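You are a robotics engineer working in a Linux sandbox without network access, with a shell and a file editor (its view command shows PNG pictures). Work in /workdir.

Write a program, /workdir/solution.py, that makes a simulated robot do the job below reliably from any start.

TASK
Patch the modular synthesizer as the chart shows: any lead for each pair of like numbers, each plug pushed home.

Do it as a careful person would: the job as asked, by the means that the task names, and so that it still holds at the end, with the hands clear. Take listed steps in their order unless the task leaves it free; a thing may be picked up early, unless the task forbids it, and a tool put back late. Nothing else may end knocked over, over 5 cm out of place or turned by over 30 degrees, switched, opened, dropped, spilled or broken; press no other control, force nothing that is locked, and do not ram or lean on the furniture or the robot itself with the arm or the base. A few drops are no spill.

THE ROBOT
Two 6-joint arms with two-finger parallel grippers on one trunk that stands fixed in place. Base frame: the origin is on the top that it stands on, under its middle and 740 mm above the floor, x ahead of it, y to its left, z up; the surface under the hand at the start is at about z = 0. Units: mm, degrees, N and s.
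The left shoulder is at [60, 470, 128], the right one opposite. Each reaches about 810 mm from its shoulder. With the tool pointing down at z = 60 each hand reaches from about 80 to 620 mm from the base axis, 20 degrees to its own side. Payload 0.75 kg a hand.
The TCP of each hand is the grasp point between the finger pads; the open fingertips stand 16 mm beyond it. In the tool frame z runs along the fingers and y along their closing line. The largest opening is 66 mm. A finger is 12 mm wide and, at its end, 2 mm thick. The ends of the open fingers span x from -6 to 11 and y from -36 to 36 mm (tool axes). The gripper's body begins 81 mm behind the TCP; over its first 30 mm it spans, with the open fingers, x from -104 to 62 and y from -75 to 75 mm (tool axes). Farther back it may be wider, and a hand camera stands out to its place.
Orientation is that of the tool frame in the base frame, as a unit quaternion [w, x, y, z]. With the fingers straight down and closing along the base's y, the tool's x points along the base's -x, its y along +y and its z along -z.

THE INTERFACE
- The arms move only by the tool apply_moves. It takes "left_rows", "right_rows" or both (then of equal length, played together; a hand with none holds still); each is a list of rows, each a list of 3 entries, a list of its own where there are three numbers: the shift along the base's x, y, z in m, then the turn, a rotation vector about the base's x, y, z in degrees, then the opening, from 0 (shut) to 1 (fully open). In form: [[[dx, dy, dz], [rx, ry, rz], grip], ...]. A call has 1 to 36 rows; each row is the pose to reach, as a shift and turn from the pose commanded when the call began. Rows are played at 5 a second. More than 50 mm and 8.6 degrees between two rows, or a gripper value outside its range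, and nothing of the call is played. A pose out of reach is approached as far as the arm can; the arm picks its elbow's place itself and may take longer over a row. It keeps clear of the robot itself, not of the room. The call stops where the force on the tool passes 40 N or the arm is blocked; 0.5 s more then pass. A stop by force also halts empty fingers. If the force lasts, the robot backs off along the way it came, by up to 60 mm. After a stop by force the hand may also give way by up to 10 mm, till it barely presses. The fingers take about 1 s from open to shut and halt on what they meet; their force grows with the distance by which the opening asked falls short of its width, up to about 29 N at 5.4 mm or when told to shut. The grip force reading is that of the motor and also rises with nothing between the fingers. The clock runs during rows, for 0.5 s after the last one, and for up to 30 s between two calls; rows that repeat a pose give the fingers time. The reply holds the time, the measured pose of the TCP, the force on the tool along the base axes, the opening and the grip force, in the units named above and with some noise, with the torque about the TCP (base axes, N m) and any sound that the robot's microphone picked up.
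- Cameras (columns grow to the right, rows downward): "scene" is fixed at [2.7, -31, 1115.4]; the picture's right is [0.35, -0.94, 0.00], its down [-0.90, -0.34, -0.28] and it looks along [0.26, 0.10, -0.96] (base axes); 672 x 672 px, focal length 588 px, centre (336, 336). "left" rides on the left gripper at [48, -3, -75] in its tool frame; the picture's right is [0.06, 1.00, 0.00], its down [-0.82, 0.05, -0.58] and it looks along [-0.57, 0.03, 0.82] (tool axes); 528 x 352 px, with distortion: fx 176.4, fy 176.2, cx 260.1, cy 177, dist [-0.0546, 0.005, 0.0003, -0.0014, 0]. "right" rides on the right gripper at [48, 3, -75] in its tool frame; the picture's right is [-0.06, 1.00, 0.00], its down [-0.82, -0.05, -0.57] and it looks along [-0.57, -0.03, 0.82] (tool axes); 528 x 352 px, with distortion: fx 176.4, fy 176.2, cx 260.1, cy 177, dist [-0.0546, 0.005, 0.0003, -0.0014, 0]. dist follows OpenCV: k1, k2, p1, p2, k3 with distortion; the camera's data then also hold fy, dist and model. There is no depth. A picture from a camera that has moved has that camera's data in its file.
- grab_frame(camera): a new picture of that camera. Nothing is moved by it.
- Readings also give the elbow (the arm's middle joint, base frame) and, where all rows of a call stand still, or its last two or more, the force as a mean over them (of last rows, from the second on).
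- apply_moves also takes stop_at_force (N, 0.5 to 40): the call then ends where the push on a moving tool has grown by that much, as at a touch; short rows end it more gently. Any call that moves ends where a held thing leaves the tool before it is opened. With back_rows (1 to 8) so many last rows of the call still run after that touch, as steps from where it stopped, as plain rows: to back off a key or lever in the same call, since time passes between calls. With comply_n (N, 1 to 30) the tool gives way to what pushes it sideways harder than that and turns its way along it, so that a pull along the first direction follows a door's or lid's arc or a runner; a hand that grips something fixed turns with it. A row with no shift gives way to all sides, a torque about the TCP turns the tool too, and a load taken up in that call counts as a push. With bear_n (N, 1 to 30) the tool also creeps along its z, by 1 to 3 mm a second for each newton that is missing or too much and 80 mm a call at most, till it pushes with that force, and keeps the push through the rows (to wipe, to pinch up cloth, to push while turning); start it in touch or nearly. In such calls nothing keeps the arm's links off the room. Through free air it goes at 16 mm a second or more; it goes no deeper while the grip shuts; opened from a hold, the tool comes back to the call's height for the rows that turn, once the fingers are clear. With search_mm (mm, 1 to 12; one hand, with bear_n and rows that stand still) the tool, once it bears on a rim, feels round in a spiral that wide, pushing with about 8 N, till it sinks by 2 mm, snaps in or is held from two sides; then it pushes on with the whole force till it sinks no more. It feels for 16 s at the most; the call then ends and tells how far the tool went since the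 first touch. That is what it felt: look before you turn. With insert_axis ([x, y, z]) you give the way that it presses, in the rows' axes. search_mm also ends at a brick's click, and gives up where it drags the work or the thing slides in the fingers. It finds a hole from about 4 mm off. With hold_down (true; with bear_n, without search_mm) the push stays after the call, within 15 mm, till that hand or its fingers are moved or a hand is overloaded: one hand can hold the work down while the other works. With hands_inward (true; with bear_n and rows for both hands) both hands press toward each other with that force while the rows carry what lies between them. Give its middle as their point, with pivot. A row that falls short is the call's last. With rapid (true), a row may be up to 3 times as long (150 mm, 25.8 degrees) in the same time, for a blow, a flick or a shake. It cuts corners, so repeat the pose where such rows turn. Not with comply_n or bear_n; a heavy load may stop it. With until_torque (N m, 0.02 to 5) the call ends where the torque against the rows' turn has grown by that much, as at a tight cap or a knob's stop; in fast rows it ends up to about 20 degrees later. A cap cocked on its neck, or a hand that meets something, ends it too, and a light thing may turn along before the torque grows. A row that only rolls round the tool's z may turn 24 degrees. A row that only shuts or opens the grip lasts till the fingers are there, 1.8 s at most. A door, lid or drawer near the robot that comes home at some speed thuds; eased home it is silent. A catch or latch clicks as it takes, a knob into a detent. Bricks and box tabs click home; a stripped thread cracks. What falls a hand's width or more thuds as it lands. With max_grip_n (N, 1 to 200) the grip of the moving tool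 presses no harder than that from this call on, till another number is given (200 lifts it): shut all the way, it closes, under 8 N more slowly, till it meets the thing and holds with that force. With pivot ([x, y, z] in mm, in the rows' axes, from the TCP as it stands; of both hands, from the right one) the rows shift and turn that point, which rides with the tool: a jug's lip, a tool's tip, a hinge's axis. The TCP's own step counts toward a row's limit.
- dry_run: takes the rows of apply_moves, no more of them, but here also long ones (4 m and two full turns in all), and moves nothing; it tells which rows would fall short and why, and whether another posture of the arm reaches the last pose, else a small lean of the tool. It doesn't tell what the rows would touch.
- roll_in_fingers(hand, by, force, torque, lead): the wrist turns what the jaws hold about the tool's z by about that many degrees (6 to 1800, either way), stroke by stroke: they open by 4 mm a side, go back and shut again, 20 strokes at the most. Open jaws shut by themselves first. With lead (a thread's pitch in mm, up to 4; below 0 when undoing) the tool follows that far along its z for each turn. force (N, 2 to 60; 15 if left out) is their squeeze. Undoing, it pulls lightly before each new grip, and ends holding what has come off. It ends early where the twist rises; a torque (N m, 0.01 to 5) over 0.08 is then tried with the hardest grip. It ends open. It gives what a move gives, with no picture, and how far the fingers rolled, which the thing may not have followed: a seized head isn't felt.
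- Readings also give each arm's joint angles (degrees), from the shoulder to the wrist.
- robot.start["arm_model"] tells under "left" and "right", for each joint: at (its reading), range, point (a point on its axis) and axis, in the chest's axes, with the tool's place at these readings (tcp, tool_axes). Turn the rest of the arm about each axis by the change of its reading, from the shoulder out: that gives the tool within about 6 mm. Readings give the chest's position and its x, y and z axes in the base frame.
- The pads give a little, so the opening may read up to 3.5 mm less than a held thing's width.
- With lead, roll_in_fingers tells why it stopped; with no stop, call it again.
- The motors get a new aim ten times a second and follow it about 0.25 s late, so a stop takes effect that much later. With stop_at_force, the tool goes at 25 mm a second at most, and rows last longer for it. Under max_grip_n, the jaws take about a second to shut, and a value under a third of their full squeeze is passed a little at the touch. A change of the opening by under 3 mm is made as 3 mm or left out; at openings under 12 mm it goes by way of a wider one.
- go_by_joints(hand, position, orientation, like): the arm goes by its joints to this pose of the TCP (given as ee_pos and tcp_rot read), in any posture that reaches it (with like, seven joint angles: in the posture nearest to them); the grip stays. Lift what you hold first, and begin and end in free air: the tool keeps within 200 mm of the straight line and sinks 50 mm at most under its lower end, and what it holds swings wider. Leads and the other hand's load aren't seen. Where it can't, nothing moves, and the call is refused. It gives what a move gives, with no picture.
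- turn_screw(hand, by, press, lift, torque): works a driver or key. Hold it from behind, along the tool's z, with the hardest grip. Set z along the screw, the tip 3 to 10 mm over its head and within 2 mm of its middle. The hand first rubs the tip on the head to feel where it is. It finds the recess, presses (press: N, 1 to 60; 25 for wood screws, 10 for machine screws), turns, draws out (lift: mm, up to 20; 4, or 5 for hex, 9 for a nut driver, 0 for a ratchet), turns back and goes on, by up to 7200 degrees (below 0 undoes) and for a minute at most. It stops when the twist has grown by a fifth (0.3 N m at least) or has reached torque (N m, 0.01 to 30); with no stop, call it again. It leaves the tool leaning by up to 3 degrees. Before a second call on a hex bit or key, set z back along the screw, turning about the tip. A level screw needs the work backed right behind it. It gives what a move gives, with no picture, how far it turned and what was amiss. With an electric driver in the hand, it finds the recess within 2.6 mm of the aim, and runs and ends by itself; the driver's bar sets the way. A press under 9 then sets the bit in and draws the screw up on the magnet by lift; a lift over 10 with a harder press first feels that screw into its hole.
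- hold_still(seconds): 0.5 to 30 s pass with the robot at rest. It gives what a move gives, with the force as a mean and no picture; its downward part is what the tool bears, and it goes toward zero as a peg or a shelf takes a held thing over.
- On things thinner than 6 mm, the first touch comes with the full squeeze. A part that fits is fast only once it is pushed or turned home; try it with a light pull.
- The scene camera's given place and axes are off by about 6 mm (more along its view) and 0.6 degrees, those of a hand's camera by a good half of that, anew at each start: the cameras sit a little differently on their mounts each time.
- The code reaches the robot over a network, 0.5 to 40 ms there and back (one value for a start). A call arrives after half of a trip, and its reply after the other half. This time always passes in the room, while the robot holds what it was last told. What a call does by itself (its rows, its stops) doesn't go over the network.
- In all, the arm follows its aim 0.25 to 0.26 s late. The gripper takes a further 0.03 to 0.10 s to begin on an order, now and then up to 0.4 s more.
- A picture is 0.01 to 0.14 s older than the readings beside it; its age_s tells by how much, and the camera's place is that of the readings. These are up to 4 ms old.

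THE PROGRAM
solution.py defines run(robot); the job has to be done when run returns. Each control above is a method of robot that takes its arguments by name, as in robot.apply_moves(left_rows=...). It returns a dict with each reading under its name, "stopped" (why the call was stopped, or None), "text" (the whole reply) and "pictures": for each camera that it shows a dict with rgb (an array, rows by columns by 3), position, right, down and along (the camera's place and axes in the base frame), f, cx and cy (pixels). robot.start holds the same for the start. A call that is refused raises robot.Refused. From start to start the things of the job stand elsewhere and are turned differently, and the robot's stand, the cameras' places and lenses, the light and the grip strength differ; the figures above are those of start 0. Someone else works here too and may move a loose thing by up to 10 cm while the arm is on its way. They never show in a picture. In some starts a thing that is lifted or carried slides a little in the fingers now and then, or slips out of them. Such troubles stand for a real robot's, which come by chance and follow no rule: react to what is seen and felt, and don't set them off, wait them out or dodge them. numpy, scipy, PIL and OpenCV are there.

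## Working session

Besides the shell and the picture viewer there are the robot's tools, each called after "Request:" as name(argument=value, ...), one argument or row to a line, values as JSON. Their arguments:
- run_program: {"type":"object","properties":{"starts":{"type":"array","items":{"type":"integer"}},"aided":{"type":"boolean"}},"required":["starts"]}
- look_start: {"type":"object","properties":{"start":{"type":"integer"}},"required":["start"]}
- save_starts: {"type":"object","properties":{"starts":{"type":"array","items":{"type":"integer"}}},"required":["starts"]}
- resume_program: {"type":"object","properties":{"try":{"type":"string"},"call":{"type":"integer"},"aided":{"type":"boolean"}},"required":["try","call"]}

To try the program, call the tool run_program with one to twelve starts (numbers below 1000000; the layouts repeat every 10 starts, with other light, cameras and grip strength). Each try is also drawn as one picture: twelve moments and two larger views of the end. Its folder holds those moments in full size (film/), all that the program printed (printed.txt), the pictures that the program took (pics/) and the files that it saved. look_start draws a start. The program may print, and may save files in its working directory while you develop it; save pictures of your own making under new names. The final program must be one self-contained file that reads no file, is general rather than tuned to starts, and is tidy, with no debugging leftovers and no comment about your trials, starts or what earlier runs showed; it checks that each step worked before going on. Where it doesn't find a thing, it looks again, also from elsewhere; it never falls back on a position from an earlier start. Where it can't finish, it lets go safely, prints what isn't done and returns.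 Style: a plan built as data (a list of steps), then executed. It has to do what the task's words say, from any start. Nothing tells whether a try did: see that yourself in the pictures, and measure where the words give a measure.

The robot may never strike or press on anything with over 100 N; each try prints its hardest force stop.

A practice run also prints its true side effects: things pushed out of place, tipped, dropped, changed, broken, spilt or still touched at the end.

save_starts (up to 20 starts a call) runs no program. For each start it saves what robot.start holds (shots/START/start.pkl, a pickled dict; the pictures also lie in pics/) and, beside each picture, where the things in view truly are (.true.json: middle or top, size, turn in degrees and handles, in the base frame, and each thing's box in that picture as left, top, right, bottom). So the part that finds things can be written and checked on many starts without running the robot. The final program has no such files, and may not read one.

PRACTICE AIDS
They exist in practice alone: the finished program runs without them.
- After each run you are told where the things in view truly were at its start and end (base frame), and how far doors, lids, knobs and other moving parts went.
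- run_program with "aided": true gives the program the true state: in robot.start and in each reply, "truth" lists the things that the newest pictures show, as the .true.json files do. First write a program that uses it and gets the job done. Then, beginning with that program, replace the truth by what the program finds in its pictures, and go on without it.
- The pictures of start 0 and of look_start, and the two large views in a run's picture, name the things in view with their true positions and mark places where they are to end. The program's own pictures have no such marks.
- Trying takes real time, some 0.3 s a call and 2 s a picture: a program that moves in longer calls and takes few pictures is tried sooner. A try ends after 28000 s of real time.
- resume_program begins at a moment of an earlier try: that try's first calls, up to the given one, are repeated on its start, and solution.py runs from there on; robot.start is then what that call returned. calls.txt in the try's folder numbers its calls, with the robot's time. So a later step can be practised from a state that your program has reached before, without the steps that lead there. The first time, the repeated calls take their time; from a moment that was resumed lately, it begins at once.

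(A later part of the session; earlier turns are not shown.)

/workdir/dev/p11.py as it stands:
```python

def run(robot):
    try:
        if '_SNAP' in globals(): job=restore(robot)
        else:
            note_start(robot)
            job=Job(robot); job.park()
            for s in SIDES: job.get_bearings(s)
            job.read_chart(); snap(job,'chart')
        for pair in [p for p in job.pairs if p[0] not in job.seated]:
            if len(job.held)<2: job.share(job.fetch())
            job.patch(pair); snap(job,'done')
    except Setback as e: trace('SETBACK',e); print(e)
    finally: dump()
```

View /workdir/v/m.png

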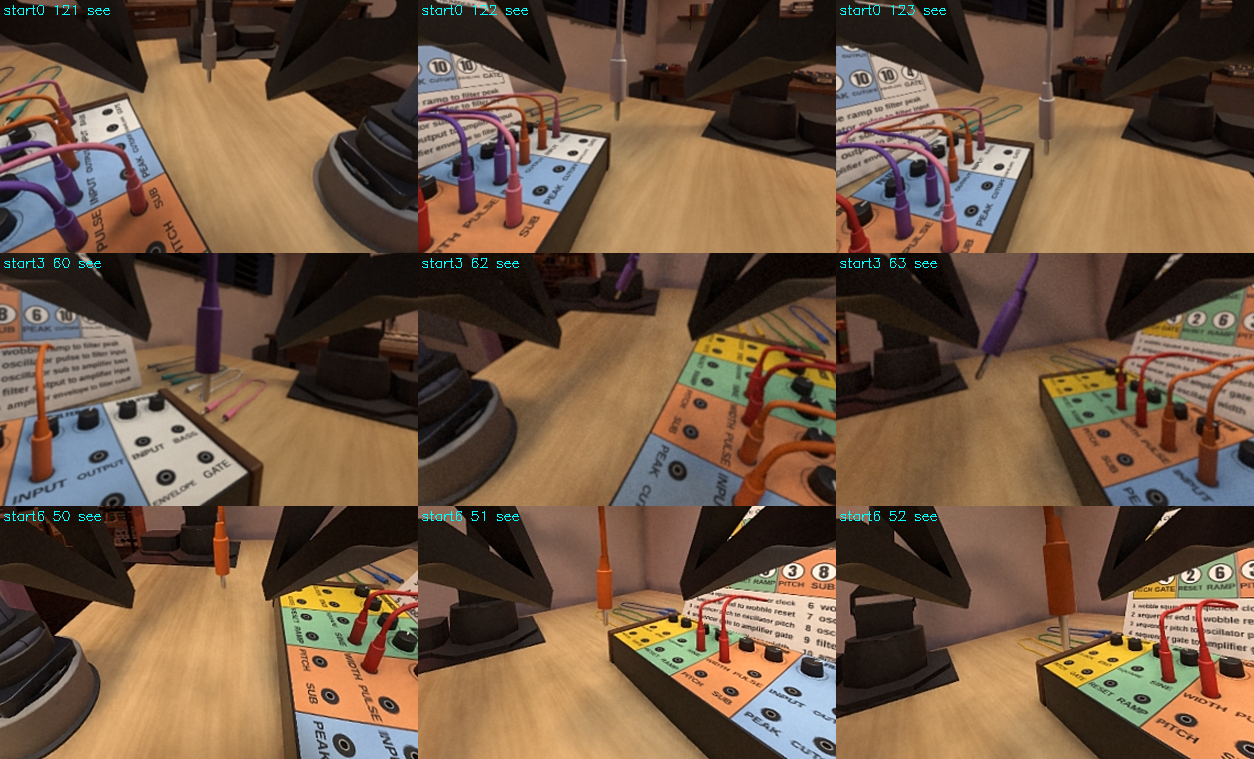

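```bash
cd /workdir && wc -l src/*.py dev/p11.py && cat src/10_geometry.py src/20_arm.py
```

```text
   84 src/05_dev.py
  176 src/10_geometry.py
  317 src/20_arm.py
  142 src/30_panel.py
   73 src/40_chart.py
  159 src/50_plugs.py
   34 src/60_room.py
  386 src/70_job.py
   14 dev/p11.py
 1385 total
import copy
import functools
import itertools

import cv2
import numpy as np
from scipy import ndimage as ndi
from scipy.optimize import least_squares
from scipy.spatial.transform import Rotation

SIDES = {'left': 1, 'right': -1}
UP = np.array([0.0, 0.0, 1.0])


class Setback(Exception):
    """A step did not work."""


# ---------------------------------------------------------------- geometry

def unit(v):
    v = np.asarray(v, float)
    return v / np.maximum(np.linalg.norm(v, axis=-1, keepdims=True), 1e-9)


def norm(v):
    return np.linalg.norm(v, axis=-1)


def wrap(degrees):
    return (degrees + 180) % 360 - 180


def bearing(v):
    return np.degrees(np.arctan2(v[..., 1], v[..., 0]))


def level(degrees):
    """The level unit vector with that bearing."""
    return spin(2, degrees)[..., 0]


def spin(axis, degrees):
    """Rotation matrices about axis 0, 1 or 2."""
    a = np.radians(degrees)
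    i, j = (axis + 1) % 3, (axis + 2) % 3
    m = np.zeros(np.shape(a) + (3, 3))
    m[..., axis, axis] = 1
    m[..., i, i] = m[..., j, j] = np.cos(a)
    m[..., j, i] = np.sin(a)
    m[..., i, j] = -m[..., j, i]
    return m


def turn(vector):
    return Rotation.from_rotvec(vector, degrees=True).as_matrix()


def turn_vector(matrix):
    return Rotation.from_matrix(matrix).as_rotvec(degrees=True)


def attitude(heading, tilt, bank=0.0):
    """Tool axes: the fingers lean by tilt from straight down toward the heading; the camera is on the other side."""
    return spin(2, heading) @ spin(0, bank) @ spin(1, 180 - np.asarray(tilt))


def angles_of(axes):
    """Heading, tilt and bank of tool axes."""
    heading, bank, pitch = Rotation.from_matrix(axes).as_euler('ZXY', degrees=True)
    return np.array([heading, wrap(180 - pitch), bank])


def grid(xs, ys, z=0.0):
    x, y = np.meshgrid(xs, ys, indexing='ij')
    return np.dstack([x, y, np.full(x.shape, z)])


def peak(score):
    """Place (between the samples) and height of a map's maximum; None if that lies on the border."""
    i, j = np.unravel_index(score.argmax(), score.shape)
    if not (0 < i < score.shape[0] - 1 and 0 < j < score.shape[1] - 1):
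        return None
    shift = [0.5 * (a - c) / min(a - 2 * b + c, -1e-9) for a, b, c in (score[i - 1:i + 2, j], score[i, j - 1:j + 2])]
    return np.array([i, j]) + shift, score[i, j]


def tone_of(rgb):
    """A colour as lightness and two hues, such that light and shade count for little."""
    return np.log(np.asarray(rgb, np.float32) + 18) @ np.float32([[0.2, 0.7, 0.4], [0.2, -0.7, 0.4], [0.2, 0, -0.8]])


class Frame:
    """A place with axes; or a stack of them."""

    def __init__(self, p, axes):
        self.p, self.axes = np.array(p, float), np.array(axes, float)

    def out(self, points):
        return np.asarray(points, float) @ self.axes.T + self.p

    def into(self, points):
        return (np.asarray(points, float) - self.p) @ self.axes

    def __matmul__(self, other):
        return Frame(self.p + self.axes @ other.p, self.axes @ other.axes)

    def inverse(self):
        return Frame(-self.p @ self.axes, self.axes.T)

    def shifted(self, by):
        return Frame(self.p + by, self.axes)


def pose_at(station):
    """The tool's pose at a station: x, y, z, heading, tilt and bank."""
    station = np.asarray(station, float)
    return Frame(station[..., :3], attitude(*station[..., 3:].T))


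def station_for(place, point, heading, tilt, bank=0.0):
    """The station that puts a point of the tool at a place."""
    return np.r_[place - attitude(heading, tilt, bank) @ point, heading, tilt, bank]


class Picture:
    """A picture with its lens and the place of its camera."""

    def __init__(self, data):
        self.rgb = np.asarray(data['rgb'])
        u, _, vt = np.linalg.svd(np.array([data['right'], data['down'], data['along']], float).T)
        self.frame = Frame(data['position'], u @ vt)
        self.lens = np.array([[data['f'], 0, data['cx']], [0, data.get('fy', data['f']), data['cy']], [0, 0, 1.0]])
        self.dist = np.array(data.get('dist', np.zeros(5)), float)

    def placed(self, frame):
        other = copy.copy(self)
        other.frame = frame
        return other

    def image_of(self, local):
        """Pixels of points given in the camera's own axes."""
        z = np.maximum(local[..., 2], 1e-3)
        x, y = local[..., 0] / z, local[..., 1] / z
        k1, k2, p1, p2, k3 = self.dist
        r = x * x + y * y
        g = 1 + r * (k1 + r * (k2 + r * k3))
        u = x * g + 2 * p1 * x * y + p2 * (r + 2 * x * x)
        v = y * g + p1 * (r + 2 * y * y) + 2 * p2 * x * y
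        return np.stack([u * self.lens[0, 0] + self.lens[0, 2], v * self.lens[1, 1] + self.lens[1, 2]], -1)

    def pixel(self, points):
        return self.image_of(self.frame.into(points))

    def shows(self, points, margin=1):
        uv = self.pixel(points)
        return ((uv > margin) & (uv < np.array(self.rgb.shape[1::-1]) - 1 - margin)).all(-1)

    def ray(self, uv):
        uv = np.asarray(uv, float)
        flat = cv2.undistortPointsIter(uv.reshape(-1, 1, 2), self.lens, self.dist, None, None, (3, 40, 1e-6))[:, 0]
        return unit(np.c_[flat, np.ones(len(flat))] @ self.frame.axes.T).reshape(uv.shape[:-1] + (3,))

    def on_level(self, uv, z):
        d = self.ray(uv)
        return self.frame.p + d * ((z - self.frame.p[2]) / d[..., 2:3])

    def sample(self, points, image=None, how=cv2.INTER_LINEAR):
        """What the picture, or an image of its size, shows at a two-dimensional array of points."""
        uv = np.clip(self.pixel(points), -1e4, 1e4).astype(np.float32)
        return cv2.remap(self.rgb if image is None else image, uv[..., 0], uv[..., 1], how)

    def tones(self):
        """The picture in tones."""
        return tone_of(cv2.GaussianBlur(self.rgb.astype(np.float32), (0, 0), 0.6))


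# ---------------------------------------------------------------- the arms

FULL_OPENING = 66.0
FRICTION = np.array([0.19, 0.58, 0.43, 0.10, 0.10, 0.25])    # degrees by which each joint trails its command
SAG = np.array([0.0, 0.14, 0.15, 0.45, 0.2, 0.0])            # degrees that each motor gives for each N m
FLEX = np.array([0.0, 0.02, -0.05, -0.17, -0.14, 0.0])       # the same between motor and link
GIVE = np.array([0.64, 0.28, 0.26, 0.98, 0.5, 1.0])          # degrees of command that raise 1 N m against a stop
MASSES = (0.8, 0.85, 0.85)                                   # upper arm, forearm and hand, kg
ROOM = 85.0                                                  # how far an upper arm may lean out toward the walls
STILL = 0.05                                                 # a joint that turns less counts as standing
SHOULDER, WRIST = 1, [3, 4]
ERROR_SIZES = np.array([3, 1, 1, 5, 4, 4] + [4] * 3 + [0.5] * 3 + [2, 2, 1] + [0.3, 0.3, 0.1], float)


class Model:
    """An arm's kinematics, as its motors tell them and as they truly are.

    errors holds what is found by looking: six joint offsets, and shift and turn of the camera and of the base.
    """

    def __init__(self, start, side):
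        model = start['arm_model'][side]
        points = np.array(model['point'], float)
        self.shoulder = points[1] + np.round(start['chest position'])
        self.sign = float(np.sign(model['axis'][0][2]))
        upper = spin(2, -self.sign * model['at'][0]) @ (points[3] - points[1])
        self.upper = norm(upper)
        self.crank = np.degrees(np.arctan2(upper[0], upper[2])) - model['at'][1]
        self.fore = norm(points[5] - points[3])
        self.hand = norm(model['tcp'] - points[5])
        self.limits = np.delete(np.array(model['range'], float), 2, axis=0).T + [[4], [-4]]
        self.limits[0, [2, 4]] = self.crank + 18, 9.0    # neither elbow nor wrist quite straight
        self.errors = np.zeros(len(ERROR_SIZES))
        self.mount = self.forward(np.delete(model['at'], 2)).inverse() @ Picture(start['pictures'][side]).frame

    def links(self, q):
        """Axes after each joint, and the places of elbow, wrist and TCP."""
        axes, now = [], np.eye(3)
        for j, (axis, sign) in enumerate(zip((2, 1, 1, 2, 1, 2), (self.sign, 1, 1, self.sign, 1, self.sign))):
            now = now @ spin(axis, sign * q[..., j])
            axes.append(now)
        elbow = self.shoulder + axes[1] @ spin(1, self.crank)[:, 2] * self.upper
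        wrist = elbow + axes[2][..., 2] * self.fore
        return axes, elbow, wrist, wrist + now[..., 2] * self.hand

    def forward(self, q):
        axes, _, _, tcp = self.links(q)
        return Frame(tcp, axes[-1])

    def load(self, q):
        """The torque of the arm's weight on each joint."""
        axes, elbow, wrist, tcp = self.links(q)
        centres = (0.3 * self.shoulder + 0.7 * elbow, 0.45 * elbow + 0.55 * wrist, 0.48 * wrist + 0.52 * tcp)
        joints = ((1, 0, self.shoulder, axes[1][..., 1]), (2, 1, elbow, axes[2][..., 1]),
                  (3, 2, wrist, self.sign * axes[3][..., 2]), (4, 2, wrist, axes[4][..., 1]))
        torque = np.zeros(q.shape)
        for j, first, at, axis in joints:
            lever = sum(m * (c - at) for m, c in zip(MASSES[first:], centres[first:])) * 9.81e-3
            torque[..., j] = lever[..., 0] * axis[..., 1] - lever[..., 1] * axis[..., 0]
        return torque

    def inverse(self, pose):
        """Joint angles for a pose; not numbers where it is too far."""
        w = pose.p - pose.axes[..., 2] * self.hand - self.shoulder
        d = np.where(norm(w) < self.upper + self.fore, np.maximum(norm(w), 30), np.nan)
        bend = np.degrees(np.arccos((d * d - self.upper ** 2 - self.fore ** 2) / (2 * self.upper * self.fore)))
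        lift = np.degrees(np.arctan2(norm(w[..., :2]), w[..., 2])
                          - np.arccos((d * d + self.upper ** 2 - self.fore ** 2) / (2 * d * self.upper)))
        m = np.swapaxes(spin(2, bearing(w)) @ spin(1, lift + bend), -1, -2) @ pose.axes
        return np.stack([self.sign * bearing(w), lift - self.crank, bend + self.crank, self.sign * bearing(m[..., 2]),
                         np.degrees(np.arccos(np.clip(m[..., 2, 2], -1, 1))),
                         self.sign * np.degrees(np.arctan2(m[..., 2, 1], -m[..., 2, 0]))], -1)

    def base(self):
        axes, foot = turn(self.errors[15:18]), self.shoulder * [1, 1, 0]
        return Frame(foot + self.errors[12:15] - axes @ foot, axes)

    def true_pose(self, q):
        pose, base = self.forward(q + self.errors[:6] + FLEX * self.load(q)), self.base()
        return Frame(base.out(pose.p), base.axes @ pose.axes)

    def joints_for(self, pose):
        """The readings at which the tool truly has that pose."""
        base = self.base()
        q = self.inverse(Frame(base.into(pose.p), base.axes.T @ pose.axes)) - self.errors[:6]
        return q - FLEX * self.load(q)

    def camera(self):
        """The camera in the tool's frame."""
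        return Frame(self.mount.p + self.errors[6:9], turn(self.errors[9:12]) @ self.mount.axes)

    def margins(self, q):
        """How far joint angles are within their limits, and the upper arm within the room that it has."""
        lean = self.links(q)[0][1][..., 1, 2:] * self.upper * np.sign(self.shoulder[1])
        return np.concatenate([q - self.limits[0], self.limits[1] - q, (ROOM - lean) / 5], -1)

    def admits(self, pose):
        return bool((self.margins(self.joints_for(pose)) > 0).all())

    def allows(self, q):
        """Whether a path of joint angles stays within the limits, or at least gets no further beyond them."""
        margins = self.margins(q)
        return bool((margins > np.fmin(margins[0] - 1, 0)).all())

    def levers(self, q, point):
        """The torque on each joint for each newton along x, y and z at a point of the tool."""
        poses = self.forward(q + np.vstack([np.zeros(6), 0.01 * np.eye(6)]))
        places = poses.p + poses.axes @ point
        return (places[1:] - places[0]) / np.radians(0.01) / 1000


class Arm:
    """Moves one arm to true poses, making up for the sag and the friction of its joints."""

    def __init__(self, robot, side):
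        self.robot, self.side, self.sense = robot, side, SIDES[side]
        self.model = Model(robot.start, side)
        self.read(robot.start)
        self.command = self.resting(self.q)
        self.opening = self.width

    def read(self, reply):
        """Take in a reply; the finely read TCP sharpens the coarsely read joint angles."""
        self.reply = reply
        q = np.delete(np.array(reply[self.side + '_joint angles'], float), 2)
        places = self.model.forward(q + np.vstack([np.zeros(6), 0.01 * np.eye(6)])).p
        slope = (places[1:] - places[0]) / 0.01
        self.q = q + slope @ np.linalg.solve(slope.T @ slope + np.eye(3), reply[self.side + '_ee_pos'] - places[0])
        self.width = float(reply[self.side + '_grip_width'])
        self.force = np.array(reply.get(self.side + '_mean force', reply[self.side + '_force']), float)

    @property
    def pose(self):
        return self.model.true_pose(self.q)

    def rows(self, commands):
        now, then = self.model.forward(self.command), self.model.forward(np.array(commands))
        grip = float(np.clip(self.opening / FULL_OPENING, 0, 1))
        turns = turn_vector(then.axes @ now.axes.T)
        return {self.side + '_rows': [[((p - now.p) / 1000).tolist(), w.tolist(), grip] for p, w in zip(then.p, turns)]}

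    def played(self, reply, lag):
        """Take in the reply to a move. A joint that has moved freely trails its command by the lag that was meant."""
        before = self.q
        self.read(reply)
        rest = self.resting(self.q)
        trace('play', self, self.command - rest)    #DEV
        if reply['stopped']:
            self.command = rest
        elif lag is not None:
            standing = np.abs(self.q - before) < STILL
            self.command = rest + np.where(standing, np.clip(self.command - rest, -FRICTION, FRICTION), lag)

    def play(self, commands, lag=None):
        perform({self: commands}, {self: lag})

    def strides(self, commands):
        """How long each step between commands is, in rows."""
        poses = self.model.forward(commands)
        turns = turn_vector(poses.axes[1:] @ np.swapaxes(poses.axes[:-1], 1, 2))
        return np.maximum(norm(np.diff(poses.p, axis=0)) / 49, norm(turns) / 8.4)

    def resting(self, q):
        """The command under which the joints would stand at q if they had no friction."""
        return q - SAG * self.model.load(q)

    def lags(self, path):
        """How far the command has to lead, for each step of a path of joint angles."""
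        lags = [np.clip(self.command - self.resting(self.q), -FRICTION, FRICTION)]
        for step in np.diff(path, axis=0):
            lags.append(lags[-1] + (FRICTION * np.sign(step) - lags[-1]) * np.minimum(np.abs(step) / STILL, 1))
        return np.array(lags[1:])

    def route(self, stations, counts=None):
        """Joint angles, row by row, through stations (x, y, z, heading, tilt, bank); None if the arm can't.

        The hand goes straight where it can; elsewhere the joints turn evenly.
        """
        counts = row_counts(stations) if counts is None else counts
        path = self.model.joints_for(pose_at(stations[:1]))
        for a, b, n in zip(stations, stations[1:], counts):
            straight = self.model.joints_for(pose_at(np.linspace(a, b, n + 1)))
            for leg in (straight, np.linspace(straight[0], straight[-1], n + 1)):
                if (self.model.allows(np.vstack([path[:1], leg])) and np.abs(np.diff(leg, axis=0)).max() < 25
                        and self.model.true_pose(leg).p[:, 2].min() > min(a[2], b[2]) - 15):
                    path = np.vstack([path, leg[1:]])
                    break
            else:
                return None
        return path

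    def station(self, pose=None):
        """A pose as a station. Headings are counted within half a turn of the way that the arm points."""
        pose = self.pose if pose is None else pose
        angles = angles_of(pose.axes)
        outward = bearing(pose.p - pose.axes[:, 2] * self.model.hand - self.model.shoulder)
        return np.r_[pose.p, outward + wrap(angles[0] - outward), angles[1:]]

    def reaches(self, *stations):
        return self.route([self.station(), *stations]) is not None

    def may(self, *stations):
        """Whether the robot, which keeps clear of itself, would go all the way."""
        q = self.route([self.station(), *stations])
        reply = self.robot.dry_run(**self.rows(q[::-(len(q) // 12 + 1)][::-1]))
        _T['calls'] += 1    #DEV
        return 'fall short' not in reply['text']

    def go(self, *stations, **manner):
        travel({self: stations}, **manner)

    def nudge(self, step):
        """Turn some joints a little; the others are left where their friction holds them best."""
        lag = FRICTION * np.sign(step)
        before = self.q    #DEV
        self.play([self.resting(self.q + step) + lag] * 2, lag)
        note('nudge', (self.side, before, step, self.q - before))    #DEV

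    def slopes(self, point):
        """How far a point of the tool truly moves for each degree of each joint."""
        poses = self.model.true_pose(self.q + np.vstack([np.zeros(6), 0.01 * np.eye(6)]))
        places = poses.p + poses.axes @ point
        return (places[1:] - places[0]) / 0.01

    def landing(self, point, height):
        """Where a point of the tool comes to that height if the shoulder alone lowers it."""
        here, way = self.pose.out(point), self.slopes(point)[SHOULDER]
        return here + way * (height - here[2]) / way[2]

    def lower(self, point, by):
        self.nudge(np.eye(6)[SHOULDER] * -by / self.slopes(point)[SHOULDER, 2])

    def feel_down(self, point, lowest, force):
        """Lower a point of the tool bit by bit, till it is that low or bears with that force."""
        for _ in range(9):
            if self.pose.out(point)[2] < lowest or self.force[2] > force:
                break
            self.lower(point, 1.8)

    def take_aim(self, point, target, clearance, within):
        """Turn the wrist till a point of the tool, when lowered, will land on the target."""
        for _ in range(7):
            miss = self.landing(point, target[2]) - target
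            trace('aim', miss[:2], self.pose.out(point)[2] - target[2])    #DEV
            if norm(miss) < within:
                break
            slopes, step = self.slopes(point), np.zeros(6)
            shifts = (slopes[WRIST] - np.outer(slopes[WRIST, 2] / slopes[SHOULDER, 2], slopes[SHOULDER]))[:, :2]
            step[WRIST] = -np.linalg.solve(shifts @ shifts.T + 0.1 * np.eye(2), shifts @ miss[:2])
            short = target[2] + clearance - (self.pose.out(point) + step @ slopes)[2]
            step[SHOULDER] = (short + 1.5) / slopes[SHOULDER, 2] if short > 0 else 0
            self.nudge(step)

    def press(self, pose, force, point, rows=4):
        """Held up at about that pose, bear on what holds the tool with a force through one of its points."""
        q = self.model.joints_for(pose)
        self.play([self.resting(q) + GIVE * (self.model.levers(q, point) @ force)] * rows)

    def grip(self, opening):
        """Ease the joints and move the fingers."""
        self.opening = opening
        self.play([self.resting(self.q)] * 2)

    def look(self):
        """A new picture from this hand, placed where the camera truly is."""
        reply = self.robot.grab_frame(camera=self.side)
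        _T['truth'] = reply.get('truth')    #DEV
        picture = Picture(reply['pictures'][self.side])
        picture.q, picture.side, picture.width, picture.tool = self.q, self.side, self.width, self.pose
        picture.raw = picture.frame    #DEV
        picture.frame = self.pose @ self.model.camera()
        keep(picture, self)    #DEV
        return picture


def row_counts(stations, pace=1.0):
    """How many rows each leg between stations takes."""
    legs = np.diff(np.array(stations, float), axis=0)
    return np.ceil(np.maximum(norm(legs[:, :3]) / 36, norm(legs[:, 3:]) / 6.5) / pace + 1e-6).astype(int)


def perform(commands, lags):
    """Play equally many joint commands for each arm, in as many rows and calls as that takes."""
    paths = {arm: np.vstack([arm.command, own]) for arm, own in commands.items()}
    splits = np.max([arm.strides(path) for arm, path in paths.items()], axis=0).astype(int) + 1
    paths = {arm: np.vstack([np.linspace(a, b, n + 1)[1:] for a, b, n in zip(path, path[1:], splits)])
             for arm, path in paths.items()}
    for part in np.array_split(np.arange(splits.sum()), (splits.sum() + 35) // 36):
        rows = {name: value for arm, path in paths.items() for name, value in arm.rows(path[part]).items()}
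        reply = next(iter(paths)).robot.apply_moves(**rows)
        for arm, path in paths.items():
            arm.command = path[part[-1]]
        if reply['stopped']:
            break
    for arm in paths:
        arm.played(reply, lags[arm])
    return reply


def travel(ways, pace=1.0, rest=0):
    """Move arms through free air together, each through its own stations."""
    ways = {arm: [arm.station(), *stations] for arm, stations in ways.items()}
    counts = np.max([row_counts(stations, pace) for stations in ways.values()], axis=0)
    commands, lags = {}, {}
    for arm, stations in ways.items():
        q = arm.route(stations, counts)
        if q is None:
            trace('no route', arm.side, np.array(stations))    #DEV
            raise Setback(f'the {arm.side} arm does not reach')
        q = np.pad(q, ((0, rest), (0, 0)), 'edge')
        lead = arm.lags(q)
        commands[arm], lags[arm] = arm.resting(q[1:]) + lead, lead[-1]
    reply = perform(commands, lags)
    if reply['stopped'] or any(norm(stations[-1][:3] - arm.pose.p) > 30 for arm, stations in ways.items()):
        raise Setback('an arm was held up')
```

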